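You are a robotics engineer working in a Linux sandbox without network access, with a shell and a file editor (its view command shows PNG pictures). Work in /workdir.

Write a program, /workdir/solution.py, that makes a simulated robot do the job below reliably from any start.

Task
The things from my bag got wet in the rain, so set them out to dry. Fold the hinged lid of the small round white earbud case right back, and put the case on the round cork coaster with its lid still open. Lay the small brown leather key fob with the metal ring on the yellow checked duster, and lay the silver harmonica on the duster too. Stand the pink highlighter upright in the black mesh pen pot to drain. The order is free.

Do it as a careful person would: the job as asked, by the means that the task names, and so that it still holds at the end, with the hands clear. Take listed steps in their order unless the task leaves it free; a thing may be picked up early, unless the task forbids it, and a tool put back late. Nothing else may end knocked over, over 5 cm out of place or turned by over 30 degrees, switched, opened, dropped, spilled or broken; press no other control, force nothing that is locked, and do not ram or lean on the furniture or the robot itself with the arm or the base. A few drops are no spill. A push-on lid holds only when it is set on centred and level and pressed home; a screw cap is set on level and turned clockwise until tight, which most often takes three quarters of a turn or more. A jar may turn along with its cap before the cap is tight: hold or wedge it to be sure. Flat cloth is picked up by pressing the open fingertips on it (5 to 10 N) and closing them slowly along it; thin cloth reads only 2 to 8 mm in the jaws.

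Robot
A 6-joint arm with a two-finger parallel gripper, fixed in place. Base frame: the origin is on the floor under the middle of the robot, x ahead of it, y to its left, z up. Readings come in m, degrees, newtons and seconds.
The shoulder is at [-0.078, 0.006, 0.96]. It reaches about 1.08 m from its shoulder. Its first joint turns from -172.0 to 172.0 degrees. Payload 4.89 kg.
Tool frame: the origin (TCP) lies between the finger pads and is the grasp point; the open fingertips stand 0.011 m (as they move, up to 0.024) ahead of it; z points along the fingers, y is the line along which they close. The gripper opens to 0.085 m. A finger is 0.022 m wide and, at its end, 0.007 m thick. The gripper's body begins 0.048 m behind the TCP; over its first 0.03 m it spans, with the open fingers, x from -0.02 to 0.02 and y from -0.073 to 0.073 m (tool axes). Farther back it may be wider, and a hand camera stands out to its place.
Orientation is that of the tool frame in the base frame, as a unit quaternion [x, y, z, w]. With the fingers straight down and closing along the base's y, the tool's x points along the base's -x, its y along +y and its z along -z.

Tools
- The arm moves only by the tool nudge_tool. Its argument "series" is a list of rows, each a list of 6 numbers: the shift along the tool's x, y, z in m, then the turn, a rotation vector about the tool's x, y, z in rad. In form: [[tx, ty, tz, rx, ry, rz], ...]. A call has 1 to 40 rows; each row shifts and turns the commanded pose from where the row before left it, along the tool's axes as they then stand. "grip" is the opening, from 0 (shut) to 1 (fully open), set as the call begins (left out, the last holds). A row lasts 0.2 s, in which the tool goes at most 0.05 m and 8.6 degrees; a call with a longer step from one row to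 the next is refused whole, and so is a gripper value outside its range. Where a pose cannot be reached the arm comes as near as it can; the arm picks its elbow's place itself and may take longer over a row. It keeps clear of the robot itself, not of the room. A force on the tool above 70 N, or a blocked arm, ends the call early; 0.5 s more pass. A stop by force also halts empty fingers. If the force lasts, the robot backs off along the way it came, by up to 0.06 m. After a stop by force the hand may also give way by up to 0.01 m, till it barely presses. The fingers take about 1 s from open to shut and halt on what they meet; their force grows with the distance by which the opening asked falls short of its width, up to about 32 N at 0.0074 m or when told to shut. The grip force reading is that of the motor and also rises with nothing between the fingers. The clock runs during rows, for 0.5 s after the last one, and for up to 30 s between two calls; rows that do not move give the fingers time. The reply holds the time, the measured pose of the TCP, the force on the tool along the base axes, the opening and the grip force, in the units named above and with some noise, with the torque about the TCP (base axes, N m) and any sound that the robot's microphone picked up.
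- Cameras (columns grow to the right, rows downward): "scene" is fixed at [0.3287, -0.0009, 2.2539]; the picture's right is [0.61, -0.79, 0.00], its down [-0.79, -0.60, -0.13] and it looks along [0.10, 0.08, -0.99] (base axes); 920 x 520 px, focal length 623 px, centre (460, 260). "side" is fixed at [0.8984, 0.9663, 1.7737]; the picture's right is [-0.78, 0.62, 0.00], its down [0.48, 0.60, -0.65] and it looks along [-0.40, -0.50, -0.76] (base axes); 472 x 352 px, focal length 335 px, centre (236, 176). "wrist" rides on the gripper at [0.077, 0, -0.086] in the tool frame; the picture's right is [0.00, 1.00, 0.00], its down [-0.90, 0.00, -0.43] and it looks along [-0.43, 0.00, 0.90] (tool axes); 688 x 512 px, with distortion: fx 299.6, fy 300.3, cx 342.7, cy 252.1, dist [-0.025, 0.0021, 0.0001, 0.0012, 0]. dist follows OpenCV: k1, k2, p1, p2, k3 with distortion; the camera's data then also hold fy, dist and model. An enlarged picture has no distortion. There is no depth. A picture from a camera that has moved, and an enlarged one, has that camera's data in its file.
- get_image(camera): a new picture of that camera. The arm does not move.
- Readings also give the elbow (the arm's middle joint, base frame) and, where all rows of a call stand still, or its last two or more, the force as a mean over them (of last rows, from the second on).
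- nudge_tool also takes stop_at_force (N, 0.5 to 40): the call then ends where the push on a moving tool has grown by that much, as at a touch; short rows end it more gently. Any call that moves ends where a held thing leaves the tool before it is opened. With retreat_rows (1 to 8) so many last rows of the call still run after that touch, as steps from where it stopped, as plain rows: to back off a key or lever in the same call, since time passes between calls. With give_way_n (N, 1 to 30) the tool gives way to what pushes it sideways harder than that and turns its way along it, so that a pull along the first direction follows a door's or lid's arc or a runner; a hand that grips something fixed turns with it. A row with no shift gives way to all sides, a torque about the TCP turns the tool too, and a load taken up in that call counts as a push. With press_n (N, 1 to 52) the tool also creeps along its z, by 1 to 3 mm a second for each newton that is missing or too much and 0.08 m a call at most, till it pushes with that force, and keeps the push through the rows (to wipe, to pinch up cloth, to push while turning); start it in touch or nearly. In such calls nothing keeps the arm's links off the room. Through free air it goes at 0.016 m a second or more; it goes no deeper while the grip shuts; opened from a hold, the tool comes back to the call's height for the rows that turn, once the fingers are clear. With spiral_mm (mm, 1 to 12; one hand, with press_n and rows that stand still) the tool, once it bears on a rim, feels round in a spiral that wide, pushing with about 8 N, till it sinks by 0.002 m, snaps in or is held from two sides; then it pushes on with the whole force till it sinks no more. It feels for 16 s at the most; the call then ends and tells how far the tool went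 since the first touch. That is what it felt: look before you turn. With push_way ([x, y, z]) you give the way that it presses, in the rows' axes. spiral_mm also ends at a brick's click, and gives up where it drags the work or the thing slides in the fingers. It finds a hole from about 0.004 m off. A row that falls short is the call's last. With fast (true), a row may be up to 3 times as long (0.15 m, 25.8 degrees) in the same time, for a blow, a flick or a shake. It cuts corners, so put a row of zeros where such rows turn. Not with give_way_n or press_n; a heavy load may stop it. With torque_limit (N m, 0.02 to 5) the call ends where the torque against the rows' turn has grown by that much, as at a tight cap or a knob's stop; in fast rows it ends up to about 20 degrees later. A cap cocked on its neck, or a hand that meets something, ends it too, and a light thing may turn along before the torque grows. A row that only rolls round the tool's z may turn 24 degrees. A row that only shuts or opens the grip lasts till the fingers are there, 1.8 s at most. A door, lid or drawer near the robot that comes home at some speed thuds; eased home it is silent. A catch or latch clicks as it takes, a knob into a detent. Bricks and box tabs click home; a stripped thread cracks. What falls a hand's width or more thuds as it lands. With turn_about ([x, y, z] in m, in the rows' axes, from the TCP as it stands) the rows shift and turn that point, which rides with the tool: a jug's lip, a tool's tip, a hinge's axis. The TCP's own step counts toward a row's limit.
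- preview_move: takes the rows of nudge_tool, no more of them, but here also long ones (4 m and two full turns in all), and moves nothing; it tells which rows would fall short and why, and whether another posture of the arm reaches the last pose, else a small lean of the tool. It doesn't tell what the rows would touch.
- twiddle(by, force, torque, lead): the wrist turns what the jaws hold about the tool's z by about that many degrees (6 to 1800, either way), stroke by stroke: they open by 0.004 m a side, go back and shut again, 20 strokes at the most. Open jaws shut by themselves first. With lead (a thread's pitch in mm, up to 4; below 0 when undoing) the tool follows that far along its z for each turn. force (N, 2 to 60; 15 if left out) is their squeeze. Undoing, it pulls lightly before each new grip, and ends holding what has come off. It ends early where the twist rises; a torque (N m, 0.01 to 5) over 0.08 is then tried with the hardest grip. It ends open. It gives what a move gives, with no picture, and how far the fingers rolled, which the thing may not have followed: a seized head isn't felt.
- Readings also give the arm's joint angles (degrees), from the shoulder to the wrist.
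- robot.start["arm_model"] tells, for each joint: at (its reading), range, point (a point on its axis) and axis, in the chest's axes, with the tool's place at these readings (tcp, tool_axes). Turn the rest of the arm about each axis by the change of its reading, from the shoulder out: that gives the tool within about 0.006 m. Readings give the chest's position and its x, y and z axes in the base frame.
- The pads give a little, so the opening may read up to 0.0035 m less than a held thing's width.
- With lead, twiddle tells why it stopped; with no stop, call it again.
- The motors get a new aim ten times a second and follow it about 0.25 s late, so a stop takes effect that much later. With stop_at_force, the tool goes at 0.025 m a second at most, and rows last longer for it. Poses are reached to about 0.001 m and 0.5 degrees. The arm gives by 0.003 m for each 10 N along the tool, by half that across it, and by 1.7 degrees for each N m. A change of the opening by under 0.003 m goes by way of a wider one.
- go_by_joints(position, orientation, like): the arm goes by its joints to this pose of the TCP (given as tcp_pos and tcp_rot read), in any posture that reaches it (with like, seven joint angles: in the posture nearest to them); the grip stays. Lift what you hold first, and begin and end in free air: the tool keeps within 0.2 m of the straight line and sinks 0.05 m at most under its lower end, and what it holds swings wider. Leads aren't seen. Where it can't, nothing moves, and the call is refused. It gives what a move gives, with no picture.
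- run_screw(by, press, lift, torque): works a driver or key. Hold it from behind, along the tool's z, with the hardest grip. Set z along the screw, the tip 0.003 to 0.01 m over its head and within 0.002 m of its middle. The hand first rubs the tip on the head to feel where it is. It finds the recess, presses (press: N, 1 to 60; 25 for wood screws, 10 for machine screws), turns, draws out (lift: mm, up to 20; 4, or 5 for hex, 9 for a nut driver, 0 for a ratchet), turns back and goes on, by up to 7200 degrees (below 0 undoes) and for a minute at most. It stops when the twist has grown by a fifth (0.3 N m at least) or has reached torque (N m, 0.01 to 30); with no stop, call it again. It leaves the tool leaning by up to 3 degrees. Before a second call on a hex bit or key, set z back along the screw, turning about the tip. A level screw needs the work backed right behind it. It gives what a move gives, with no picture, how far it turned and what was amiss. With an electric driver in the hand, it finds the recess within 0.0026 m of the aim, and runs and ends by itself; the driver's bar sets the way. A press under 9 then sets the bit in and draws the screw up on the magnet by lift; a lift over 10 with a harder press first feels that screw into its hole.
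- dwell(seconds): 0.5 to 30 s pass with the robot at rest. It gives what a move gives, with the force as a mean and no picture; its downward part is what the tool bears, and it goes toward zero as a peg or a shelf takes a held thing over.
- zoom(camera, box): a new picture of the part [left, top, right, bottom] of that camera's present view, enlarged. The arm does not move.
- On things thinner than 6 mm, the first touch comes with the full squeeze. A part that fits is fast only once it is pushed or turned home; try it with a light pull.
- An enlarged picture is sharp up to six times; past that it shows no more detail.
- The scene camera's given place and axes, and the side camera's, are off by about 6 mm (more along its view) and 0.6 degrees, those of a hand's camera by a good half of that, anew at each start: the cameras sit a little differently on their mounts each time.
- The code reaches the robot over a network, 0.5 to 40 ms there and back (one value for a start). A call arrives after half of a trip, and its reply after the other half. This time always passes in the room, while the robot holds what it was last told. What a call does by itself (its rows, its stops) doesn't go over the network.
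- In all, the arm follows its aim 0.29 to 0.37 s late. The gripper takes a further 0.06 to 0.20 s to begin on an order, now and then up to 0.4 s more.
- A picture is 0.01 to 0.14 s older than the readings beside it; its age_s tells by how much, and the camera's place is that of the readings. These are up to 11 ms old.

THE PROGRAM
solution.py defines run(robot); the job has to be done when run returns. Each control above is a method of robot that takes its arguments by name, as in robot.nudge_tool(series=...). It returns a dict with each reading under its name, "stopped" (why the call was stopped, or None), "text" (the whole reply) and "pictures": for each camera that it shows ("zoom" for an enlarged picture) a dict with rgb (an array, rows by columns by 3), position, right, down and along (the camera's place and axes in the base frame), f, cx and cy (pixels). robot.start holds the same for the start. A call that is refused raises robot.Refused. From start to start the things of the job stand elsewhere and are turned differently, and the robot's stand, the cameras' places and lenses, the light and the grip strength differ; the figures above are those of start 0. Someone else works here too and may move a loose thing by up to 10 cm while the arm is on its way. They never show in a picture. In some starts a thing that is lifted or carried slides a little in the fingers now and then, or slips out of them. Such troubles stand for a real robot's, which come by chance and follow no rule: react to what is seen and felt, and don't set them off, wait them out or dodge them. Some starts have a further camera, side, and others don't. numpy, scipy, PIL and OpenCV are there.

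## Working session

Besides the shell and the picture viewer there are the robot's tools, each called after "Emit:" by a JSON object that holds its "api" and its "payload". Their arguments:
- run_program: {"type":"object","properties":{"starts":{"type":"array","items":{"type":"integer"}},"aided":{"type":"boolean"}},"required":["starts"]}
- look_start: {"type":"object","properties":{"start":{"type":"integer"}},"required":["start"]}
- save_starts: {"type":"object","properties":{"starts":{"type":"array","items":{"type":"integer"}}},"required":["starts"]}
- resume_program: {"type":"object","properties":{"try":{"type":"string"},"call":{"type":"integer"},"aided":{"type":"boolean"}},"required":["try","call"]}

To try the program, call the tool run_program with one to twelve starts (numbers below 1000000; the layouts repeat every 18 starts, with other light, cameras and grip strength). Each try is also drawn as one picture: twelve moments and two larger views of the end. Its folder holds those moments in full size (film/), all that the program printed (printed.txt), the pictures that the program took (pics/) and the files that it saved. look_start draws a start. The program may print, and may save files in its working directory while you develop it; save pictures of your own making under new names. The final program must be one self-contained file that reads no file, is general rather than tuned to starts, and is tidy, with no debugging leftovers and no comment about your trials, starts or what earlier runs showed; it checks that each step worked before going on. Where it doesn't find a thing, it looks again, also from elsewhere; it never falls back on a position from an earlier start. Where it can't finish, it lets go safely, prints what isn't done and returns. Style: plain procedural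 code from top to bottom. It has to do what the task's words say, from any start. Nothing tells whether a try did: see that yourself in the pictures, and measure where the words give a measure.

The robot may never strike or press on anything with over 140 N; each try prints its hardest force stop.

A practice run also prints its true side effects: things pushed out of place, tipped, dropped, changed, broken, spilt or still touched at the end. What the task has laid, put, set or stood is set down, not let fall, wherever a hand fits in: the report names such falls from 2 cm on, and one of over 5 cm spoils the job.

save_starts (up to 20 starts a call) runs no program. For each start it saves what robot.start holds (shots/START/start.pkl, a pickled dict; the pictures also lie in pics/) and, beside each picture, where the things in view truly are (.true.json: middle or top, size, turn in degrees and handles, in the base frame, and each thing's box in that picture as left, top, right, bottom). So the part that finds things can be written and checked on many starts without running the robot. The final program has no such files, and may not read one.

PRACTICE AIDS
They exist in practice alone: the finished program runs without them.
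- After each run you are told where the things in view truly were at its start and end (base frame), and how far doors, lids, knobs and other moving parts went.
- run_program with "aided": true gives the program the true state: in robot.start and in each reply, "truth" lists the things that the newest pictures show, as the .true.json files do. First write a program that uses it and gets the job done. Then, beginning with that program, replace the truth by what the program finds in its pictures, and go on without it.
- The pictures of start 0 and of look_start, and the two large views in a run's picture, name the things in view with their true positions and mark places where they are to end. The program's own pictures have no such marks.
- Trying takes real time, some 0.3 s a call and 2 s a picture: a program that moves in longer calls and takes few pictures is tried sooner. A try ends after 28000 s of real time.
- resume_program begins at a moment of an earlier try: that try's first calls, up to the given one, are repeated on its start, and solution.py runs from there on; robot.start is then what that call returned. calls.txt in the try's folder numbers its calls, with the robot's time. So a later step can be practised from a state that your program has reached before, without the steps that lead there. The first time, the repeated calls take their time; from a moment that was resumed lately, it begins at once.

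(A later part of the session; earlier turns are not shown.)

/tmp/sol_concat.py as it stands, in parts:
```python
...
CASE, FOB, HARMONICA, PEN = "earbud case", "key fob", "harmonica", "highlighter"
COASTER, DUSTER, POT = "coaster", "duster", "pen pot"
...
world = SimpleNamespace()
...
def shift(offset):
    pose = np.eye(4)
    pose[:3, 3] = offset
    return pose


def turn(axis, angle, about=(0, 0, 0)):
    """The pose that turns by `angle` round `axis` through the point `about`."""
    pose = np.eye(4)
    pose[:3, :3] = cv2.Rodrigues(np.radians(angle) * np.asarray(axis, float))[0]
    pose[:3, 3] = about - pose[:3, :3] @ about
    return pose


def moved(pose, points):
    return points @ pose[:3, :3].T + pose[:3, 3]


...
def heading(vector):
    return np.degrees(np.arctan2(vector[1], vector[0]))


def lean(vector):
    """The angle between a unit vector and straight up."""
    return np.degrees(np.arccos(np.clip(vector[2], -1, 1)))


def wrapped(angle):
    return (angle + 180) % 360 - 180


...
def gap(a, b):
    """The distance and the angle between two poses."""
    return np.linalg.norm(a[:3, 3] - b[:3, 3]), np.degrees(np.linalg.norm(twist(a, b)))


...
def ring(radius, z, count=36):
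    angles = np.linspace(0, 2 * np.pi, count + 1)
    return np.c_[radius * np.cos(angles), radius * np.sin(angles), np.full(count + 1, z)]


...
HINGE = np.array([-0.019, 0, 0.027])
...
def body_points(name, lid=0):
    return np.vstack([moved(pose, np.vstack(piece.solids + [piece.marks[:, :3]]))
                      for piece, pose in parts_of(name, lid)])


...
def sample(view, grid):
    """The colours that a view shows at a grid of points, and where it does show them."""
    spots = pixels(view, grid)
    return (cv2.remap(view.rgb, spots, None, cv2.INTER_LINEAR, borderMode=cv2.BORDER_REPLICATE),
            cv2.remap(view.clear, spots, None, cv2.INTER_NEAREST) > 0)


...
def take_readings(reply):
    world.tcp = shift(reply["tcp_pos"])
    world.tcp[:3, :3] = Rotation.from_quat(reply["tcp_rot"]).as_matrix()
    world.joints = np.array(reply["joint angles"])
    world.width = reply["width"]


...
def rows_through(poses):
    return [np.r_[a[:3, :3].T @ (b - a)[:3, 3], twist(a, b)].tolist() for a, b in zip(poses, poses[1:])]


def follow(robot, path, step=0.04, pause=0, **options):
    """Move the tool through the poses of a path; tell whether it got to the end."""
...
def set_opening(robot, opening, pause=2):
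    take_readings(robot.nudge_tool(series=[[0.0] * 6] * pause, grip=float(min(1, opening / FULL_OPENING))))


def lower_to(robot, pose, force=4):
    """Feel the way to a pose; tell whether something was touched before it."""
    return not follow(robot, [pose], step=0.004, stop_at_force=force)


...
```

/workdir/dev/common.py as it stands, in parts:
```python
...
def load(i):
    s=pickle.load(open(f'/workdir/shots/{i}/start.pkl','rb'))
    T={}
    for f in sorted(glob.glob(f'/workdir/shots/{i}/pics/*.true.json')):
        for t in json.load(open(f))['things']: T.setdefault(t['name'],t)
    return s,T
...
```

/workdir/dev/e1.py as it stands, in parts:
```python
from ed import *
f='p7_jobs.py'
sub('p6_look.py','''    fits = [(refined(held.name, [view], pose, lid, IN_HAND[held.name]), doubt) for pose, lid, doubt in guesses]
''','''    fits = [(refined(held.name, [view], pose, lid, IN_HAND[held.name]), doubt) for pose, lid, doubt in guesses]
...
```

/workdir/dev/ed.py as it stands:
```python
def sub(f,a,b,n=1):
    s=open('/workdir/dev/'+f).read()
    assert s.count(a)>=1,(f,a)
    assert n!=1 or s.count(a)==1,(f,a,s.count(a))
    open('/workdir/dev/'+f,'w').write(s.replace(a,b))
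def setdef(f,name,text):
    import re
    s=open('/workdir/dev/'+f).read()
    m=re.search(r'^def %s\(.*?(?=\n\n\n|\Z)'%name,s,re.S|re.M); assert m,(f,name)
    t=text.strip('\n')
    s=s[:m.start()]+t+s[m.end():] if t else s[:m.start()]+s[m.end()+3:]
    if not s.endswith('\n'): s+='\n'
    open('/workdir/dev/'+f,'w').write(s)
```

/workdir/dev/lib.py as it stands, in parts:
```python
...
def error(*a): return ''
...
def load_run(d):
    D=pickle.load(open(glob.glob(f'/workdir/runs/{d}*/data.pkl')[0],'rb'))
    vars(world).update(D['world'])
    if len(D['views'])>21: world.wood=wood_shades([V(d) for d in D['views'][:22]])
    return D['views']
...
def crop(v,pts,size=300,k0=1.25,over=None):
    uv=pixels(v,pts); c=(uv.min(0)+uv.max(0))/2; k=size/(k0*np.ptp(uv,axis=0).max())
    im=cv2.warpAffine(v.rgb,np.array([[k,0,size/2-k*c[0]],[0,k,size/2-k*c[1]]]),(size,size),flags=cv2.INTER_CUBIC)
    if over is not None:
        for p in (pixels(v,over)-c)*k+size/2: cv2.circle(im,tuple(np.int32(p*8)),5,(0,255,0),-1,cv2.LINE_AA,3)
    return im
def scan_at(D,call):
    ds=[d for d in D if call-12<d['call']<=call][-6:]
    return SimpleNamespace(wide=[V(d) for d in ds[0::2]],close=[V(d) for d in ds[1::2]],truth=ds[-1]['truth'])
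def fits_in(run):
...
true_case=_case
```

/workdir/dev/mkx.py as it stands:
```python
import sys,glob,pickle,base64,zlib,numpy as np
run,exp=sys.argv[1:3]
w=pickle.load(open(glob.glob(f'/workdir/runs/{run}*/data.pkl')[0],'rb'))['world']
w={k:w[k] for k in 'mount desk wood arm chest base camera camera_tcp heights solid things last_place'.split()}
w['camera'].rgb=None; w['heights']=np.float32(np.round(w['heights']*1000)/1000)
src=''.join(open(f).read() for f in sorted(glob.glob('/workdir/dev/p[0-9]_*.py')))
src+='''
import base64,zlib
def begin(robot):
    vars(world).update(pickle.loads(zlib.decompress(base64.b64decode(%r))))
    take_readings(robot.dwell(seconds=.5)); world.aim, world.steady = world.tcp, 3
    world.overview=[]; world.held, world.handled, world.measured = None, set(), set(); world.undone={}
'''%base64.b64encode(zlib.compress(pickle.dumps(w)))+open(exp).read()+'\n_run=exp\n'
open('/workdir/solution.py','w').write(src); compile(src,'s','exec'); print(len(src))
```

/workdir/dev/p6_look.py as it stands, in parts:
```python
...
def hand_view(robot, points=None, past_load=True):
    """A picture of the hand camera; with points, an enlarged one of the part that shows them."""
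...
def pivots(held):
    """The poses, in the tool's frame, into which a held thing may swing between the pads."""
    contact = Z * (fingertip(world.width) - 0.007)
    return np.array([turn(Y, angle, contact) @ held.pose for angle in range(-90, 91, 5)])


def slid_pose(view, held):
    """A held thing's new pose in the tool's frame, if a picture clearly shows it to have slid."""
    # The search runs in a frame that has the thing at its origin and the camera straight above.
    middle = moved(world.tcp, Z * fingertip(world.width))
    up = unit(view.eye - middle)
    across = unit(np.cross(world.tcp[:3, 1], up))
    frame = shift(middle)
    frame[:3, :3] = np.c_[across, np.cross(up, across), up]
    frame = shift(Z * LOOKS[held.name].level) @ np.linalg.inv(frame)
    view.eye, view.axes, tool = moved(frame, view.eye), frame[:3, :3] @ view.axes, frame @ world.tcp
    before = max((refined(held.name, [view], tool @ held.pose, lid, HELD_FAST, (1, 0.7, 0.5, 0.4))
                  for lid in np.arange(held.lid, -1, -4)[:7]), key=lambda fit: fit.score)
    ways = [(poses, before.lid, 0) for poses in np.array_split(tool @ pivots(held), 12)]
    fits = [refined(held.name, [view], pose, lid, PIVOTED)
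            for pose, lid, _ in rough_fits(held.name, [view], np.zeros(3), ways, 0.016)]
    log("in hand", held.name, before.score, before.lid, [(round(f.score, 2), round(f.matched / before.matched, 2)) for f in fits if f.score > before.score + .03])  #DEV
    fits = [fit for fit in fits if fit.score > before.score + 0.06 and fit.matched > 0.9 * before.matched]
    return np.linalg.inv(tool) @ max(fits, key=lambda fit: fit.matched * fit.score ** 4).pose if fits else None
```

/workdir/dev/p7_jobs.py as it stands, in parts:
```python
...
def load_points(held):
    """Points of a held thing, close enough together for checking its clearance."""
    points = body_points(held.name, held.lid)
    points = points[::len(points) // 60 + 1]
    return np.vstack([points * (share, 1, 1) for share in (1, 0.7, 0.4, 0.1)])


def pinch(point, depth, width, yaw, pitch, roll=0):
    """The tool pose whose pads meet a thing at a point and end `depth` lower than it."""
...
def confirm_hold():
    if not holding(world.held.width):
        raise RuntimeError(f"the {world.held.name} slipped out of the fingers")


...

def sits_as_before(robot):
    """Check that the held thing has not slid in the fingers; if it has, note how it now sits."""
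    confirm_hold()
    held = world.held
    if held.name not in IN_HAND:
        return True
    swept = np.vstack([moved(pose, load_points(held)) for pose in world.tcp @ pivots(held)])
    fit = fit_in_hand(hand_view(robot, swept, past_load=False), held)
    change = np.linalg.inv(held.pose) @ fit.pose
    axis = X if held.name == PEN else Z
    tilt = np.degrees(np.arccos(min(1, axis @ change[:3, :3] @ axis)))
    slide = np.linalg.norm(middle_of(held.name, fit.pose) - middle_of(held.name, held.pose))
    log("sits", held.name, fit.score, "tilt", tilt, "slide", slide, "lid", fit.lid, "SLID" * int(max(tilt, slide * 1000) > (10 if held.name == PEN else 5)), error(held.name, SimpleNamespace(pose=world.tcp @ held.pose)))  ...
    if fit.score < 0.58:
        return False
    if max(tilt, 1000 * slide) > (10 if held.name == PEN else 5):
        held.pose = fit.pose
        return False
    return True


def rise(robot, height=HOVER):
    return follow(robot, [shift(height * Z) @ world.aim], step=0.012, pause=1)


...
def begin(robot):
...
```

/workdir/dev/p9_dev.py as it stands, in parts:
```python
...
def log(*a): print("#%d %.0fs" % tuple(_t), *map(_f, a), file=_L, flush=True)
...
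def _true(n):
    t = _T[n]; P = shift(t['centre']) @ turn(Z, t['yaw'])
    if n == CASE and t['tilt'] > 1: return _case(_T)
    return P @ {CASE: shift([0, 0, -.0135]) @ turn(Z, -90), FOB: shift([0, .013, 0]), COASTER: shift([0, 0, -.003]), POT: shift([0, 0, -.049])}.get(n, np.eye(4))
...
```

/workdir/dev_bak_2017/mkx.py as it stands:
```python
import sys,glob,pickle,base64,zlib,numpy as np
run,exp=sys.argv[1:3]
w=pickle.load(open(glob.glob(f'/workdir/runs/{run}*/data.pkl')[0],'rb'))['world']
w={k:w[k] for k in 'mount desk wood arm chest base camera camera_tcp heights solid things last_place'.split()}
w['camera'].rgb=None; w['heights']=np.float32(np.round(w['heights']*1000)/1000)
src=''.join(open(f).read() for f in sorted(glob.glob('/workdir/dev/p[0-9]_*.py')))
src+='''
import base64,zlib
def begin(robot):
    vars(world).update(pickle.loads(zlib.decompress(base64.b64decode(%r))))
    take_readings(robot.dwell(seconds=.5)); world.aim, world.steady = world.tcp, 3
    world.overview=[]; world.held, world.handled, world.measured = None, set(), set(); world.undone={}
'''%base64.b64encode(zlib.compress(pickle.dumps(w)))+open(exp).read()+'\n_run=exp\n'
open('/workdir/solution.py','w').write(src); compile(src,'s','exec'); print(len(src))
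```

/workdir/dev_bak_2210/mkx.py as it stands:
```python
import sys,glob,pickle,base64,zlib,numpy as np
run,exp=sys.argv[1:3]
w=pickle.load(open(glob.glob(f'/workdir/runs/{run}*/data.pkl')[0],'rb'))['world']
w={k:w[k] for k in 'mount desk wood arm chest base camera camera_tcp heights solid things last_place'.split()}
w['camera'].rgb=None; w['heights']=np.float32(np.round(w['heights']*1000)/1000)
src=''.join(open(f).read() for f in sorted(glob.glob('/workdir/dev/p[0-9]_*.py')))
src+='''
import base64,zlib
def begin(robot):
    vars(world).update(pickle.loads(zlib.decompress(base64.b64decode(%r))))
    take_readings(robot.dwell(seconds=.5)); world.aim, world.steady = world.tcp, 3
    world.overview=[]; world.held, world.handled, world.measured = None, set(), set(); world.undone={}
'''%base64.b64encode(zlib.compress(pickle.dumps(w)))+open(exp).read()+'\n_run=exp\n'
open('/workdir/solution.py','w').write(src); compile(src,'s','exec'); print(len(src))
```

```bash
cd /workdir/dev; python3 - <<'E'
from ed import *
sub('p6_look.py','ways = [(poses, before.lid, 0) for','ways = [(poses, held.lid, 0) for')
sub('p6_look.py','f.matched / before.matched','f.matched / (before.matched + 1e-6)')
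setdef('p7_jobs.py','sits_as_before','''
def sits_as_before(robot):
    """Check that the held thing has not slid in the fingers; if it has, note how it now sits."""
    confirm_hold()
    held = world.held
    if held.name not in (PEN, CASE):
        return True
    swept = np.vstack([moved(pose, load_points(held)) for pose in world.tcp @ pivots(held)])
    pose = slid_pose(hand_view(robot, swept, past_load=False), held)
    log("sits", held.name, pose is not None and ("SLID", gap(pose, held.pose)), error(held.name, SimpleNamespace(pose=world.tcp @ held.pose)))  #DEV
    if pose is not None:
        held.pose = pose
    return pose is None
''')
E
grep -n "IN_HAND\|fit_in_hand" p*.py; grep "X " ../runs/022_start40/log.txt | cut -c1-170 | head -12; grep SOUND ../runs/022_start40/log.txt | head -5
cat > x11.py <<'E'
def exp(robot):
    begin(robot)
    def tr(tag):
        r=robot.get_image(camera="wrist"); t=_T[CASE]; P=_true(CASE); l=_T[CASE+' lid']
        log('X',tag,'t',t['tilt'],t['centre'],'l',l['now'],'w',world.width,'coaster',_T[COASTER]['centre'])
        world.things[CASE]=SimpleNamespace(pose=P,lid=l['now']); return world.things[CASE]
    c=tr('now'); log('X',_T[CASE+' lid'])
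    c.pose[2,3]=.756; yaw=heading(c.pose[:3,0])
    T=pinch(moved(c.pose,np.array([0,0,.04])),.001,.001,yaw,0)
    follow(robot,[shift(.06*Z)@T,shift(.025*Z)@T],grip=0,pause=3); lower_to(robot,T,3); rise(robot,.03); c=tr('shut')
    c.pose[2,3]=.756
    T=pinch(moved(c.pose,np.array([0,0,.034])),.0055,.038,yaw,0)
    follow(robot,[shift(.035*Z)@T],grip=.054/.085,pause=4); follow(robot,[T],step=.02,pause=1); set_opening(robot,.042,1); set_opening(robot,0,3); tr('grip')
    rise(robot,.015); tr('lifted')
    r=robot.dwell(seconds=10); tr('dwelt %s'%r['wrist_force'])
    H=moved(c.pose,HINGE)+.015*Z
    follow(robot,[turn(-c.pose[:3,1],25,H)@world.aim],pause=2); tr('turned')
    robot.dwell(seconds=10); tr('dwelt')
    for a in (.02,.04,.07,.12):
        A=world.aim
        r=robot.nudge_tool(series=rows_through([A,shift(a*Z)@A,A,shift(a*Z)@A,shift(a*Z)@A,shift(a/2*Z)@A,A,A]),fast=True); take_readings(r); c2=tr('jolt %g'%a)
        if c2.lid>10: break
E
python3 mkx.py 007_start40 x11.py
```

```text
#2 466s X now t 0 [0.351, 0.474, 0.77] l 29.5 w 0.0849 coaster [0.351, 0.476, 0.753]
#6 472s X shut t 0 [0.351, 0.475, 0.77] l -0 w 0.0002 coaster [0.351, 0.476, 0.753]
#11 478s X grip t 0 [0.35, 0.475, 0.77] l 0.1 w 0.036 coaster [0.351, 0.476, 0.753]
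#13 481s X N0 [-0.5, 0.4, -0.1] dz -0.0000 t 20 [0.351, 0.471, 0.775] l 4.5 w 0.0344 coaster [0.351, 0.476, 0.753]
#17 485s X free t 0 [0.351, 0.467, 0.77] l -0 w 0.0544 coaster [0.351, 0.476, 0.753]
#22 492s X grip t 0 [0.35, 0.467, 0.77] l 0.1 w 0.0361 coaster [0.351, 0.476, 0.753]
#25 497s X N3 [0.2, -0.2, 2.0] dz -0.0051 t 20 [0.35, 0.463, 0.771] l -0 w 0.0355 coaster [0.351, 0.476, 0.753]
#29 501s X free t 0 [0.35, 0.458, 0.77] l -0 w 0.0545 coaster [0.351, 0.476, 0.753]
#34 508s X grip t 0 [0.351, 0.458, 0.77] l 0.1 w 0.0361 coaster [0.351, 0.476, 0.753]
#37 513s X N6 [0.6, 1.6, 5.0] dz -0.0040 t 7 [0.351, 0.457, 0.77] l -0 w 0.0351 coaster [0.351, 0.476, 0.753]
#41 518s X free t 0 [0.351, 0.455, 0.77] l -0 w 0.054 coaster [0.351, 0.476, 0.753]
#46 524s X grip t 0 [0.35, 0.455, 0.769] l 1.1 w 0.0375 coaster [0.351, 0.476, 0.753]
#4 471s SOUND heard: click
#14 482s SOUND heard: click
179313
```

Emit:
{"api": "resume_program", "payload": {"try": "007_start40", "call": 333, "aided": true}}

```text
start 40: the program ran to its end; ended at 506 s after 23 calls; force stops 0; side effects: earbud lid is still touched; picture: runs/023_start40/film.png
truly, at the start (base frame, m): earbud case lid middle [0.148, 0.791, 0.796], turned to 29.7 degrees (shut 0.0, open 105.0); earbud case middle [0.154, 0.789, 0.767], turned 74.0 degrees; coaster middle [0.351, 0.476, 0.753], turned 159.0 degrees; key fob middle [0.315, 0.77, 0.756], turned -139.0 degrees; duster middle [0.449, 0.275, 0.751], its own corners [[0.338, 0.155, 0.751], [0.553, 0.16, 0.753], [0.551, 0.379, 0.753], [0.336, 0.375, 0.752]], 100% lying open; harmonica middle [0.56, 0.631, 0.76], turned 10.0 degrees; highlighter middle [0.441, 0.635, 0.758], turned -101.0 degrees; pen pot middle [0.68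, 0.583, 0.799], turned 65.0 degrees
truly, at the end (base frame, m): earbud case lid middle [0.35, 0.479, 0.812], turned to 63.1 degrees (shut 0.0, open 105.0); earbud case middle [0.35, 0.486, 0.775], turned 0.0 degrees; coaster middle [0.351, 0.476, 0.753], turned 159.0 degrees; key fob middle [0.45, 0.246, 0.754], turned 180.0 degrees; duster middle [0.449, 0.275, 0.751], its own corners [[0.338, 0.155, 0.751], [0.553, 0.16, 0.753], [0.551, 0.379, 0.753], [0.336, 0.375, 0.752]], 100% lying open; harmonica middle [0.447, 0.315, 0.761], turned 0.0 degrees; highlighter middle [0.678, 0.584, 0.815], turned -39.0 degrees; pen pot middle [0.679, 0.583, 0.799], turned 65.0 degrees; memory stick middle [0.674, 0.675, 0.754], turned 20.0 degrees; aa battery middle [0.602, 0.2, 0.757], turned 70.0 degrees; mixer middle [0.72, 0.36, 0.772], turned -90.0 degrees; computer mouse middle [0.4, 0.89, 0.772], turned 8.0 degrees; aa battery middle [0.633, 0.188, 0.757], turned 95.0 degrees; left mouse button middle [0.384, 0.91, 0.774], slid to -0.0 (shut 0.0, open 0.001); desk mat middle [0.213, 0.891, 0.751], turned 0.0 degrees; right mouse button middle [0.41, 0.913, 0.774], slid to -0.0 (shut 0.0, open 0.001)
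truly, parts that move: earbud case lid turns from 0 (shut) to 105 (open) degrees: 29.7 at the start, -0 to 63.1 on the way, 63.1 at the end; microphone fader slides from 0 (shut) to 60 (open) mm: 0 at the start, 0 to 0 on the way, 0 at the end; keyboard fader slides from 0 (shut) to 60 (open) mm: 0 at the start, 0 to 0 on the way, 0 at the end; computer fader slides from 0 (shut) to 60 (open) mm: 0 at the start, 0 to 0 on the way, 0 at the end; main fader slides from 0 (shut) to 60 (open) mm: 0 at the start, 0 to 0 on the way, 0 at the end; microphone gain knob turns from -135 (shut) to 135 (open) degrees: -135 at the start, -135 to -135 on the way, -135 at the end; keyboard gain knob turns from -135 (shut) to 135 (open) degrees: -135 at the start, -135 to -135 on the way, -135 at the end; computer gain knob turns from -135 (shut) to 135 (open) degrees: -135 at the start, -135 to -135 on the way, -135 at the end
```

```bash
cd /workdir/dev; cut -c1-420 ../runs/023_start40/log.txt | head -20
```

```text
#2 466s X now t 0 [0.351, 0.474, 0.77] l 29.5 w 0.0849 coaster [0.351, 0.476, 0.753]
#2 466s X {'name': 'earbud case lid', 'centre': [0.351, 0.48, 0.799], 'handles': [[0.351, 0.463, 0.805]], 'moves': 'turns', 'axis': [-1.0, 0.0, 0.0], 'pivot': [0.351, 0.493, 0.783], 'now': 29.5, 'shut_open': [0.0, 105.0], 'call': 2}
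#4 471s SOUND heard: click
#4 471s short stopped in row 7: the force on the tool changed by as much as was asked; the commanded pose now lies on the row's line, as far along as the tool got True 0.006084 0.4584 [-0.4, -0.2, 1.0] ['heard: click']
#6 472s X shut t 0 [0.351, 0.475, 0.77] l -0 w 0 coaster [0.351, 0.476, 0.753]
#11 478s X grip t 0 [0.35, 0.475, 0.77] l 0 w 0.0356 coaster [0.351, 0.476, 0.753]
#12 479s MOVED earbud case [0.35, 0.475, 0.77] 0 [0.35, 0.475, 0.785] 0 0 last seen 11 tcp [0.3499,0.4755,0.8074]
#13 479s X lifted t 0 [0.35, 0.475, 0.785] l 0.3 w 0.0356 coaster [0.351, 0.476, 0.753]
#15 490s X dwelt [0.4, 0.2, -0.3] t 0 [0.35, 0.475, 0.785] l 0.4 w 0.0356 coaster [0.351, 0.476, 0.753]
#16 492s MOVED earbud case [0.35, 0.475, 0.785] 0 [0.351, 0.469, 0.791] 0 21 last seen 15 tcp [0.3498,0.4753,0.823]
#17 492s X turned t 21 [0.351, 0.469, 0.791] l 4.8 w 0.034 coaster [0.351, 0.476, 0.753]
#19 502s X dwelt t 20 [0.351, 0.469, 0.791] l 5.1 w 0.034 coaster [0.351, 0.476, 0.753]
#21 504s X jolt 0.02 t 20 [0.349, 0.469, 0.791] l 5.2 w 0.034 coaster [0.351, 0.476, 0.753]
#22 506s MOVED earbud case [0.349, 0.469, 0.791] 0 [0.35, 0.486, 0.775] 0 38 last seen 21 tcp [0.3496,0.4866,0.8286]
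#23 506s X jolt 0.04 t 38 [0.35, 0.486, 0.775] l 63.1 w 0.034 coaster [0.351, 0.476, 0.753]
#23 506s cpu 0.789 undone {} {'harmonica': ([0.447, 0.315, 0.761], 0), 'key fob': ([0.45, 0.246, 0.754], 1), 'highlighter': ([0.678, 0.584, 0.815], 90), 'earbud case': ([0.35, 0.486, 0.775], 38)}
```

```bash
cd /workdir/dev; tail -4 ../runs/023_start40/calls.txt | cut -c1-300; grep -h "lid width" ../runs/021*/log.txt | awk '{print $5}' | tr '\n' ' '; echo; grep -A12 "swing" ../runs/021_start44/log.txt | grep -E "swing|lid width|fit earbud|short" | cut -c1-200 | head -12
cat > x11.py <<'E'
def exp(robot):
    begin(robot)
    def tr(tag):
        r=robot.get_image(camera="wrist"); t=_T[CASE]; P=_true(CASE); l=_T[CASE+' lid']
        log('X',tag,'t',t['tilt'],t['centre'],'l',l['now'],'w',world.width)
        world.things[CASE]=SimpleNamespace(pose=P,lid=l['now']); return world.things[CASE]
    c=tr('now')
    for z,opening in ((.0365,.032),(.0355,0),(.0345,.033),(.038,.031)):
        if lean(c.pose[:3,2])>10: return
        c.pose[2,3]=.756; yaw=heading(c.pose[:3,0])
        if c.lid>1:
            T=pinch(moved(c.pose,np.array([0,0,.04])),.001,.001,yaw,0)
            follow(robot,[shift(.06*Z)@T,shift(.025*Z)@T],grip=0,pause=3); lower_to(robot,T,3); rise(robot,.03); c=tr('shut')
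        c.pose[2,3]=.756
        T=pinch(moved(c.pose,np.array([0,0,z])),.0055,.038,yaw,0)
        follow(robot,[shift(.035*Z)@T],grip=.054/.085,pause=4); follow(robot,[T],step=.02,pause=1); set_opening(robot,.042,1); set_opening(robot,opening,3); tr('grip %g %g'%(z,opening))
        rise(robot,.012); tr('lifted')
        H=moved(c.pose,HINGE)+.012*Z; A=world.aim
        for a in (15,35):
            follow(robot,[turn(-c.pose[:3,1],a,H)@A],pause=2); tr('turned %d'%a)
        follow(robot,[turn(-c.pose[:3,1],15,H)@A,A]); lower_to(robot,T,3); tr('down')
        set_opening(robot,.044,3); set_opening(robot,.054,2); rise(robot,.04); c=tr('free')
E
python3 mkx.py 007_start40 x11.py
```

```text
353 504.1 s nudge_tool
354 504.1 s get_image
355 506.2 s nudge_tool
356 506.2 s get_image
0.0378 0.0347 0.0373 0.0381 0.0379 0.0381 0.0381 0.0379 
#883 1331s swing 0
#886 1344s fit earbud case [0.4189,0.5489,0.7564] 101.6 lean 0 lid 0 around 0.00 score 0.74 colour 0.15 ERR [-0.1,0.9,-0.1] -119.4 tilt 0 lid -0.0
#889 1350s lid width 0.0347
#890 1352s short stopped in row 11: the held thing left the tool; the commanded pose is now the measured one True 0.04704 65.33 [0.8, -1.6, 0.2] []
#906 1369s fit earbud case [0.4213,0.5586,0.7662] -178.7 lean 71 lid 0.03273 around 0.00 score 0.72 colour 0.61 ERR [0.6,1.1,-0.2] -17.2 tilt 70 lid -0.0
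#909 1402s fit earbud case [0.4216,0.5583,0.7662] -179.6 lean 71 lid 0.935 around 0.00 score 0.68 colour 0.46 ERR [0.9,0.8,-0.2] -18.1 tilt 70 lid -0.0
#911 1407s fit earbud case [0.4214,0.5584,0.7662] -179.7 lean 71 lid 1.081 around 0.00 score 0.67 colour 0.45 ERR [0.7,0.9,-0.2] -18.2 tilt 70 lid -0.0
179325
```

Emit:
{"api": "resume_program", "payload": {"try": "007_start40", "call": 333, "aided": true}}

```text
start 40: the program ran to its end; ended at 541 s after 78 calls; force stops 0; side effects: none; picture: runs/024_start40/film.png
truly, at the start (base frame, m): earbud case lid middle [0.148, 0.791, 0.796], turned to 29.7 degrees (shut 0.0, open 105.0); earbud case middle [0.154, 0.789, 0.767], turned 74.0 degrees; coaster middle [0.351, 0.476, 0.753], turned 159.0 degrees; key fob middle [0.315, 0.77, 0.756], turned -139.0 degrees; duster middle [0.449, 0.275, 0.751], its own corners [[0.338, 0.155, 0.751], [0.553, 0.16, 0.753], [0.551, 0.379, 0.753], [0.336, 0.375, 0.752]], 100% lying open; harmonica middle [0.56, 0.631, 0.76], turned 10.0 degrees; highlighter middle [0.441, 0.635, 0.758], turned -101.0 degrees; pen pot middle [0.68, 0.583, 0.799], turned 65.0 degrees
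truly, at the end (base frame, m): earbud case lid middle [0.352, 0.464, 0.79], turned to -0.0 degrees (shut 0.0, open 105.0); earbud case middle [0.352, 0.464, 0.77], turned -1.0 degrees; coaster middle [0.351, 0.476, 0.753], turned 159.0 degrees; key fob middle [0.45, 0.246, 0.754], turned 180.0 degrees; duster middle [0.449, 0.275, 0.751], its own corners [[0.338, 0.155, 0.751], [0.553, 0.16, 0.753], [0.551, 0.379, 0.753], [0.336, 0.375, 0.752]], 100% lying open; harmonica middle [0.447, 0.315, 0.761], turned 0.0 degrees; highlighter middle [0.678, 0.584, 0.815], turned -39.0 degrees; pen pot middle [0.679, 0.583, 0.799], turned 65.0 degrees; aa battery middle [0.602, 0.2, 0.757], turned 70.0 degrees; mixer middle [0.72, 0.36, 0.772], turned -90.0 degrees; memory stick middle [0.674, 0.675, 0.754], turned 20.0 degrees; aa battery middle [0.633, 0.188, 0.757], turned 95.0 degrees; computer mouse middle [0.4, 0.89, 0.772], turned 8.0 degrees; left mouse button middle [0.384, 0.91, 0.774], slid to -0.0 (shut 0.0, open 0.001)
truly, parts that move: earbud case lid turns from 0 (shut) to 105 (open) degrees: 29.7 at the start, -0 to 29.7 on the way, -0 at the end; microphone fader slides from 0 (shut) to 60 (open) mm: 0 at the start, 0 to 0 on the way, 0 at the end; keyboard fader slides from 0 (shut) to 60 (open) mm: 0 at the start, 0 to 0 on the way, 0 at the end; computer fader slides from 0 (shut) to 60 (open) mm: 0 at the start, 0 to 0 on the way, 0 at the end; main fader slides from 0 (shut) to 60 (open) mm: 0 at the start, 0 to 0 on the way, 0 at the end; microphone gain knob turns from -135 (shut) to 135 (open) degrees: -135 at the start, -135 to -135 on the way, -135 at the end; keyboard gain knob turns from -135 (shut) to 135 (open) degrees: -135 at the start, -135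 to -135 on the way, -135 at the end; computer gain knob turns from -135 (shut) to 135 (open) degrees: -135 at the start, -135 to -135 on the way, -135 at the end
```

```bash
cd /workdir/dev; grep -E " X |SOUND" ../runs/024_start40/log.txt | cut -c1-120
```

```text
#2 466s X now t 0 [0.351, 0.474, 0.77] l 29.5 w 0.0849
#4 471s SOUND heard: click
#6 472s X shut t 0 [0.351, 0.474, 0.77] l -0 w 0
#11 478s X grip 0.0365 0.032 t 0 [0.35, 0.474, 0.77] l -0 w 0.0338
#13 479s X lifted t 0 [0.35, 0.474, 0.782] l 0.4 w 0.0338
#15 480s X turned 15 t 13 [0.35, 0.472, 0.787] l 0.4 w 0.0338
#17 482s X turned 35 t 0 [0.349, 0.468, 0.77] l -0 w 0.0324
#20 485s X down t 0 [0.351, 0.468, 0.77] l -0 w 0.0324
#24 489s X free t 0 [0.351, 0.468, 0.77] l -0 w 0.0544
#29 495s X grip 0.0355 0 t 0 [0.35, 0.468, 0.77] l 0.1 w 0.0334
#31 496s X lifted t 0 [0.35, 0.468, 0.781] l 0.3 w 0.0334
#33 498s X turned 15 t 14 [0.35, 0.466, 0.786] l 0.5 w 0.0334
#35 499s X turned 35 t 34 [0.35, 0.464, 0.794] l 0.6 w 0.0334
#38 502s X down t 0 [0.351, 0.468, 0.77] l -0 w 0.0328
#42 507s X free t 0 [0.351, 0.468, 0.77] l -0 w 0.0547
#47 512s X grip 0.0345 0.033 t 0 [0.351, 0.468, 0.77] l 0 w 0.0362
#49 514s X lifted t 0 [0.351, 0.468, 0.782] l 0.4 w 0.0362
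#51 515s X turned 15 t 15 [0.351, 0.466, 0.787] l 0.5 w 0.0357
#53 517s X turned 35 t 34 [0.351, 0.465, 0.795] l 0.6 w 0.0357
#56 520s X down t 0 [0.351, 0.47, 0.77] l 0.2 w 0.0357
#60 524s X free t 0 [0.351, 0.47, 0.77] l -0 w 0.0542
#65 530s X grip 0.038 0.031 t 0 [0.351, 0.47, 0.77] l 0 w 0.0324
#67 531s X lifted t 0 [0.351, 0.47, 0.781] l 0.4 w 0.0324
#69 532s X turned 15 t 13 [0.351, 0.467, 0.787] l 0.4 w 0.0324
#71 534s X turned 35 t 0 [0.351, 0.464, 0.77] l -0 w 0.031
#74 537s X down t 0 [0.352, 0.464, 0.769] l -0 w 0.031
#78 541s X free t 0 [0.352, 0.464, 0.77] l -0 w 0.0541
```

```bash
cd /workdir/dev; cat > x11.py <<'E'
def exp(robot):
    begin(robot)
    def tr(tag):
        r=robot.get_image(camera="wrist"); t=_T[CASE]; P=_true(CASE); l=_T[CASE+' lid']
        log('X',tag,'t',t['tilt'],t['centre'],'l',l['now'],'w',world.width,_T[COASTER]['centre'])
        world.things[CASE]=SimpleNamespace(pose=P,lid=l['now']); return world.things[CASE]
    c=tr('now')
    for skew,tilt,N in ((90,25,2),(90,30,4),(0,35,2),(0,45,3)):
        if lean(c.pose[:3,2])>10: return
        c.pose[2,3]=.756; yaw=heading(c.pose[:3,0])
        if c.lid>1:
            T=pinch(moved(c.pose,np.array([0,0,.04])),.001,.001,yaw,0)
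            follow(robot,[shift(.06*Z)@T,shift(.035*Z)@T],grip=0,pause=3); lower_to(robot,T,3); rise(robot,.03); c=tr('shut')
        c.pose[2,3]=.756
        T=pinch(moved(c.pose,np.array([0,0,.0355])),.0055,.038,yaw+skew,0)
        follow(robot,[shift(.035*Z)@T],grip=.054/.085,pause=4); follow(robot,[T],step=.02,pause=1); set_opening(robot,.042,1); set_opening(robot,0,3); tr('grip %g %g %g'%(skew,tilt,N))
        f=c.pose[:3,0]
        back=np.r_[(np.array(_T[COASTER]['centre'])-c.pose[:3,3])[:2],0]
        A=shift(back-.01*f)@turn(c.pose[:3,1],tilt,moved(c.pose,.017*Z))@T
        follow(robot,[shift(.008*Z)@T,shift(.008*Z)@A],pause=1); tr('tilted')
        lower_to(robot,shift(-.004*Z)@A,2); tr('touch'); A=world.aim
        for k in range(3):
            r=robot.nudge_tool(series=rows_through([shift(f*s)@A for s in np.linspace(0,.006,4)]),press_n=N,push_way=(-A[2,:3]).tolist()); take_readings(r); world.aim=world.tcp
            if tr('drag %s'%r['wrist_force']).lid>20: break
        rise(robot,.008); l=tr('up').lid
        B=shift(back)@c.pose@turn(-Y,l,HINGE)@np.linalg.inv(c.pose)@T
        follow(robot,[shift(.008*Z)@B]); tr('level'); lower_to(robot,shift(-.001*Z)@B,2); tr('down')
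        set_opening(robot,.044,3); set_opening(robot,.054,2); rise(robot,.04); c=tr('free')
E
python3 mkx.py 007_start40 x11.py
```

```text
179859
```

Emit:
{"api": "resume_program", "payload": {"try": "007_start40", "call": 333, "aided": true}}

```text
start 40: the program ran to its end; ended at 563 s after 106 calls; force stops 0; side effects: none; picture: runs/025_start40/film.png
truly, at the start (base frame, m): earbud case lid middle [0.148, 0.791, 0.796], turned to 29.7 degrees (shut 0.0, open 105.0); earbud case middle [0.154, 0.789, 0.767], turned 74.0 degrees; coaster middle [0.351, 0.476, 0.753], turned 159.0 degrees; key fob middle [0.315, 0.77, 0.756], turned -139.0 degrees; duster middle [0.449, 0.275, 0.751], its own corners [[0.338, 0.155, 0.751], [0.553, 0.16, 0.753], [0.551, 0.379, 0.753], [0.336, 0.375, 0.752]], 100% lying open; harmonica middle [0.56, 0.631, 0.76], turned 10.0 degrees; highlighter middle [0.441, 0.635, 0.758], turned -101.0 degrees; pen pot middle [0.68, 0.583, 0.799], turned 65.0 degrees
truly, at the end (base frame, m): earbud case lid middle [0.362, 0.432, 0.78], turned to 29.2 degrees (shut 0.0, open 105.0); earbud case middle [0.362, 0.461, 0.773], turned -5.0 degrees; coaster middle [0.351, 0.475, 0.753], turned 159.0 degrees; key fob middle [0.45, 0.246, 0.754], turned 180.0 degrees; duster middle [0.449, 0.275, 0.751], its own corners [[0.338, 0.155, 0.751], [0.553, 0.16, 0.753], [0.551, 0.379, 0.753], [0.336, 0.375, 0.752]], 100% lying open; harmonica middle [0.447, 0.315, 0.761], turned 0.0 degrees; highlighter middle [0.678, 0.584, 0.815], turned -39.0 degrees; pen pot middle [0.679, 0.583, 0.799], turned 65.0 degrees; memory stick middle [0.674, 0.675, 0.754], turned 20.0 degrees; aa battery middle [0.602, 0.2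, 0.757], turned 70.0 degrees; mixer middle [0.72, 0.36, 0.772], turned -90.0 degrees; computer mouse middle [0.4, 0.89, 0.772], turned 8.0 degrees; aa battery middle [0.633, 0.188, 0.757], turned 95.0 degrees; left mouse button middle [0.384, 0.91, 0.774], slid to -0.0 (shut 0.0, open 0.001); right mouse button middle [0.41, 0.913, 0.774], slid to -0.0 (shut 0.0, open 0.001); desk mat middle [0.213, 0.891, 0.751], turned 0.0 degrees
truly, parts that move: earbud case lid turns from 0 (shut) to 105 (open) degrees: 29.7 at the start, -0 to 33.8 on the way, 29.2 at the end; microphone fader slides from 0 (shut) to 60 (open) mm: 0 at the start, 0 to 0 on the way, 0 at the end; keyboard fader slides from 0 (shut) to 60 (open) mm: 0 at the start, 0 to 0 on the way, 0 at the end; computer fader slides from 0 (shut) to 60 (open) mm: 0 at the start, 0 to 0 on the way, 0 at the end; main fader slides from 0 (shut) to 60 (open) mm: 0 at the start, 0 to 0 on the way, 0 at the end; microphone gain knob turns from -135 (shut) to 135 (open) degrees: -135 at the start, -135 to -135 on the way, -135 at the end; keyboard gain knob turns from -135 (shut) to 135 (open) degrees: -135 at the start, -135 to -135 on the way, -135 at the end; computer gain knob turns from -135 (shut) to 135 (open) degrees: -135 at the start, -135 to -135 on the way, -135 at the end
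```

```bash
cd /workdir/dev; grep -E " X |SOUND" ../runs/025_start40/log.txt | cut -c1-140
```

```text
#2 466s X now t 0 [0.351, 0.474, 0.77] l 29.5 w 0.0849 [0.351, 0.476, 0.753]
#4 471s SOUND heard: click
#6 473s X shut t 0 [0.351, 0.475, 0.77] l -0 w 0 [0.351, 0.476, 0.753]
#11 480s X grip 90 25 2 t 0 [0.351, 0.475, 0.77] l 0.1 w 0.0348 [0.351, 0.476, 0.753]
#13 482s X tilted t 26 [0.352, 0.488, 0.778] l 0.3 w 0.0348 [0.351, 0.476, 0.753]
#15 484s X touch t 25 [0.352, 0.488, 0.772] l -0 w 0.0348 [0.351, 0.476, 0.753]
#17 485s X drag [0.1, 1.0, 3.2] t 25 [0.352, 0.482, 0.772] l -0 w 0.0348 [0.351, 0.476, 0.753]
#19 486s X drag [0.9, 0.0, 0.4] t 25 [0.352, 0.476, 0.772] l -0 w 0.0348 [0.351, 0.476, 0.753]
#21 488s X drag [-0.6, 0.5, 3.4] t 25 [0.352, 0.47, 0.772] l -0 w 0.0348 [0.351, 0.476, 0.753]
#23 489s X up t 25 [0.351, 0.47, 0.779] l 0.1 w 0.0348 [0.351, 0.476, 0.753]
#25 490s X level t 0 [0.351, 0.475, 0.775] l 0.4 w 0.0331 [0.351, 0.476, 0.753]
#27 492s X down t 1 [0.351, 0.476, 0.77] l -0 w 0.0331 [0.351, 0.476, 0.753]
#31 496s X free t 0 [0.351, 0.476, 0.77] l -0 w 0.0539 [0.351, 0.476, 0.753]
#36 501s X grip 90 30 4 t 0 [0.351, 0.476, 0.77] l 0.1 w 0.0334 [0.351, 0.476, 0.753]
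#38 503s X tilted t 30 [0.352, 0.489, 0.777] l 0.2 w 0.0334 [0.351, 0.476, 0.753]
#40 505s X touch t 30 [0.352, 0.489, 0.772] l -0 w 0.0334 [0.351, 0.476, 0.753]
#42 506s X drag [0.1, 0.2, 2.3] t 30 [0.352, 0.483, 0.772] l 0.1 w 0.0334 [0.351, 0.476, 0.753]
#44 507s X drag [0.0, 0.5, 3.5] t 30 [0.352, 0.477, 0.772] l -0 w 0.0334 [0.351, 0.476, 0.753]
#46 508s X drag [0.0, 0.2, 2.6] t 30 [0.352, 0.471, 0.772] l -0 w 0.0334 [0.351, 0.475, 0.753]
#48 509s X up t 30 [0.352, 0.471, 0.778] l 0.1 w 0.0334 [0.351, 0.475, 0.753]
#50 511s X level t 1 [0.352, 0.475, 0.773] l 0.5 w 0.0331 [0.351, 0.475, 0.753]
#52 512s X down t 0 [0.352, 0.475, 0.77] l -0 w 0.0331 [0.351, 0.475, 0.753]
#56 517s X free t 0 [0.352, 0.475, 0.77] l -0 w 0.054 [0.351, 0.475, 0.753]
#61 525s X grip 0 35 2 t 0 [0.353, 0.475, 0.77] l 0.1 w 0.0348 [0.351, 0.475, 0.753]
#63 527s X tilted t 35 [0.351, 0.487, 0.78] l 0.2 w 0.0343 [0.351, 0.475, 0.753]
#65 528s X touch t 37 [0.351, 0.489, 0.772] l -0 w 0.0343 [0.351, 0.475, 0.753]
#67 530s X drag [0.0, -0.5, 0.4] t 39 [0.35, 0.483, 0.772] l 0.6 w 0.0343 [0.351, 0.475, 0.753]
#69 531s X drag [-0.3, 0.6, 1.2] t 48 [0.351, 0.48, 0.772] l 5.9 w 0.0343 [0.351, 0.475, 0.753]
#71 532s X drag [0.7, -0.4, 0.6] t 56 [0.35, 0.477, 0.772] l 13.2 w 0.0343 [0.351, 0.475, 0.753]
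#73 533s X up t 56 [0.351, 0.478, 0.779] l 13.1 w 0.0343 [0.351, 0.475, 0.753]
#75 535s X level t 27 [0.351, 0.486, 0.772] l 32.3 w 0.034 [0.351, 0.475, 0.753]
#77 536s X down t 1 [0.351, 0.477, 0.77] l 5.5 w 0.034 [0.351, 0.475, 0.753]
#78 538s SOUND heard: click
#81 541s X free t 0 [0.351, 0.477, 0.77] l 0 w 0.0535 [0.351, 0.475, 0.753]
#86 547s X grip 0 45 3 t 0 [0.352, 0.477, 0.77] l 0.1 w 0.0347 [0.351, 0.475, 0.753]
#88 549s X tilted t 45 [0.351, 0.488, 0.778] l 0.1 w 0.0345 [0.351, 0.475, 0.753]
#90 551s X touch t 46 [0.351, 0.488, 0.772] l 0.3 w 0.0345 [0.351, 0.475, 0.753]
#92 552s X drag [-0.6, -0.5, 2.6] t 54 [0.351, 0.484, 0.772] l 4.4 w 0.0345 [0.351, 0.475, 0.753]
#94 553s X drag [0.3, 0.7, 1.2] t 63 [0.351, 0.481, 0.771] l 10.8 w 0.0345 [0.351, 0.475, 0.753]
#96 554s X drag [-0.2, 0.0, 3.5] t 73 [0.351, 0.479, 0.772] l 17.9 w 0.034 [0.351, 0.475, 0.753]
#98 555s X up t 73 [0.351, 0.478, 0.779] l 18.4 w 0.034 [0.351, 0.475, 0.753]
#100 558s X level t 31 [0.35, 0.486, 0.773] l 33.8 w 0.0333 [0.351, 0.475, 0.753]
#102 559s X down t 31 [0.35, 0.487, 0.772] l 32.5 w 0.0333 [0.351, 0.475, 0.753]
#106 563s X free t 87 [0.362, 0.461, 0.773] l 29.2 w 0.054 [0.351, 0.475, 0.753]
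```

```bash
cd /workdir/dev; cat > t20.py <<'E'
exec(open('lib.py').read())
D=load_run('021_start44'); ims=[]; S=[]
for f in fits_in('021_start44'):
    if f.name==CASE and f.call>330 and 'lean 0 ' in f.line:
        ds=[d for d in D if f.call-12<d['call']<=f.call]
        if len(ds)<6 or ds[-2]['call']!=f.call-1 or 'tag' in ds[-2]: continue
        s=scan_at(D,f.call); P=true_case(s.truth); S.append((s,f.pos,P))
        print(f.call,end=' ')
        if len(ims)<12: ims+=[crop(v,moved(P,body_points(CASE,0)),300,1.5,moved(P,(HINGE-.006*X)[None])) for v in s.close]
pickle.dump(S,open('/tmp/shut.pkl','wb'))
cv2.imwrite('/tmp/v.png',np.hstack([np.vstack(ims[i:i+3]) for i in range(0,12,3)])[...,::-1])
E
python3 t20.py
```

```text
449 485 528 564 607 754 797 840 883 942 985 1132 1175 1211 1254 1297 1340 1487 1530 1576 1619 1662 
```

View /tmp/v.png

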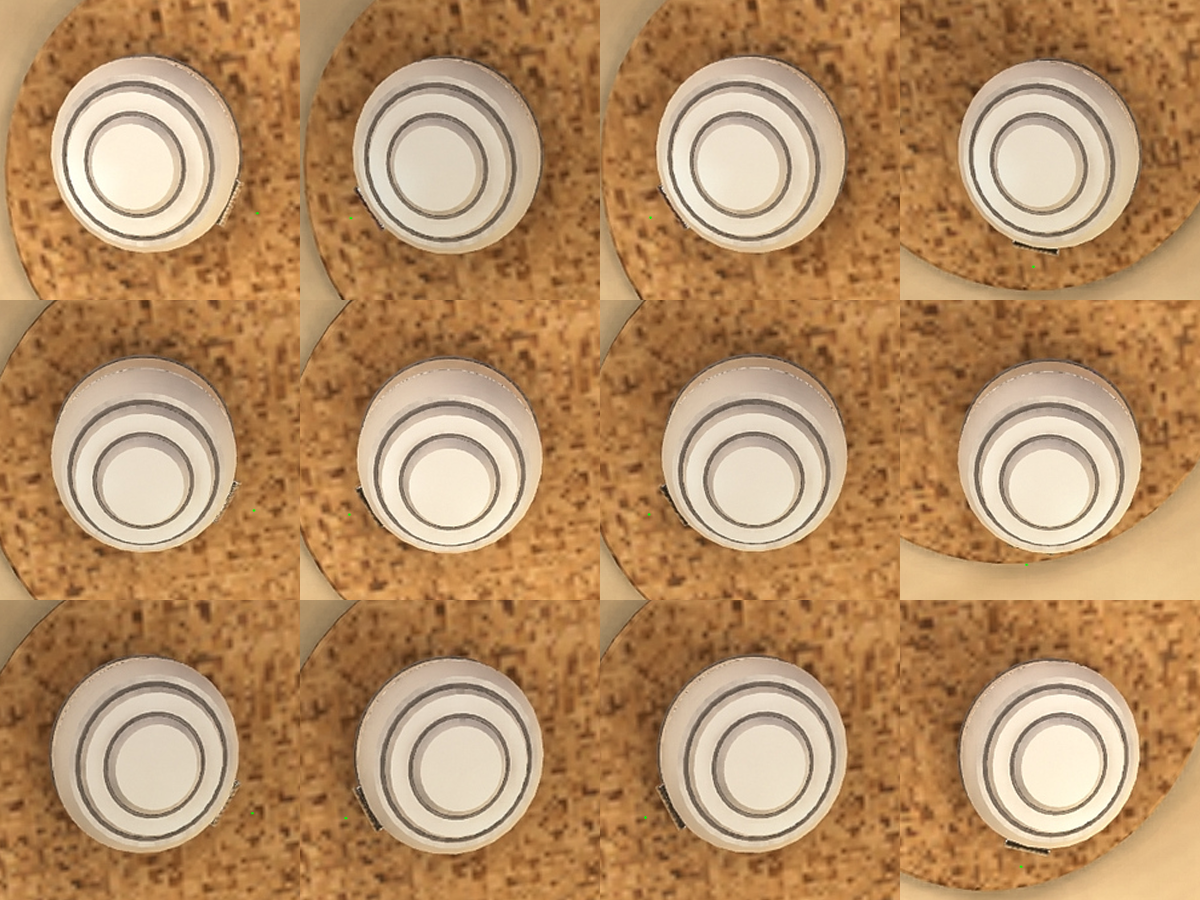

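```bash
cd /workdir/dev; cat > t21.py <<'E'
exec(open('lib.py').read())
S=pickle.load(open('/tmp/shut.pkl','rb'))
def hinge(views,pose,r,mode):
    rim=moved(pose,ring(-r,HINGE[2],360)[None,:-1])
    tot=0
    for v in views:
        c=np.float32(sample(v,rim)[0][0])
        red=np.log(c[:,0]+20) if mode!=1 else c[:,0]
        if mode==2: tot=tot+ndimage.uniform_filter1d(np.abs(np.log(c+20)-ndimage.median_filter(np.log(c+20),(91,1),mode='wrap')).sum(1),29,mode='wrap')
        else: tot=tot+ndimage.uniform_filter1d(red,75,mode='wrap')-ndimage.uniform_filter1d(red,29,mode='wrap')
    k=tot.argmax(); return k,np.roll(tot,-k)[30:-30].max()/tot.max()
for r in (.0195,.020,.0205):
  for mode in (0,1,2):
    o=[]
    for s,pos,P in S:
        k,q=hinge(s.close,shift(pos),r,mode); o.append('%d/%.1f'%(wrapped(k-heading(P[:3,0])),q))
    print(r,mode,' '.join(o))
E
python3 t21.py
```

```text
0.0195 0 119/0.7 0/0.6 0/0.5 1/0.3 0/0.3 0/0.3 0/0.4 1/0.3 0/0.4 -17/0.7 0/0.5 -19/0.9 -19/0.6 93/0.8 165/1.0 0/0.6 177/0.8 -16/0.9 -18/0.9 90/0.8 -169/0.7 -169/1.0
0.0195 1 119/0.8 0/0.8 0/0.6 1/0.3 0/0.4 0/0.5 0/0.5 1/0.4 0/0.5 -17/0.7 0/0.7 -19/0.9 -19/0.6 93/0.8 165/0.9 -18/0.7 177/0.9 -16/0.9 -18/1.0 90/0.9 -171/0.6 -18/0.9
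0.0195 2 4/0.5 0/0.7 2/0.6 0/0.6 0/0.5 0/0.4 0/0.4 0/0.4 0/0.4 -1/0.5 -1/0.5 -1/0.5 0/0.4 0/0.6 -13/0.8 0/0.5 0/0.5 0/0.6 -1/0.6 -1/0.6 0/0.6 0/0.6
0.02 0 174/0.9 1/0.3 2/0.4 0/0.8 0/0.6 -113/0.7 1/0.8 -102/1.0 -105/0.4 29/0.5 152/0.8 31/0.5 29/0.8 28/0.9 -30/0.8 -22/0.9 34/0.5 32/0.7 34/0.8 29/0.8 27/0.9 29/0.5
0.02 1 173/0.9 1/0.4 2/0.5 -111/1.0 0/0.8 -112/0.7 -109/0.8 -102/0.7 -105/0.6 28/0.5 152/0.9 28/0.5 29/0.7 27/0.9 -29/0.8 -29/1.0 34/0.5 32/0.7 32/1.0 29/0.8 27/0.9 29/0.6
0.02 2 0/0.8 0/0.4 0/0.5 0/0.7 0/0.7 0/0.9 0/0.6 0/0.5 9/0.6 -1/0.6 0/0.6 0/0.6 0/0.6 0/0.9 -1/0.8 0/0.6 0/0.6 0/0.6 -1/0.4 0/0.5 0/0.4 0/0.5
0.0205 0 175/0.8 -65/0.8 80/1.0 -107/0.8 -115/0.3 -124/0.6 -116/0.8 -110/0.4 -111/0.7 42/0.7 38/0.5 41/0.5 41/0.7 35/0.6 38/0.9 46/0.6 43/0.5 44/0.5 34/0.9 -114/1.0 152/0.9 48/0.7
0.0205 1 174/0.8 -67/0.8 80/0.9 -107/1.0 -115/0.4 -124/0.5 -116/0.8 -110/0.4 -111/0.8 42/0.7 38/0.5 41/0.5 40/0.7 35/0.6 -40/1.0 47/0.6 44/0.6 44/0.6 -114/0.9 -114/0.9 152/0.9 48/0.8
0.0205 2 83/1.0 -163/1.0 23/0.9 2/0.8 -114/1.0 -114/0.8 15/0.9 -110/1.0 -111/0.9 0/0.9 0/0.8 41/0.9 0/1.0 0/0.7 -21/0.8 -17/0.8 25/0.9 25/0.8 23/0.9 21/0.9 0/0.7 0/0.8
```

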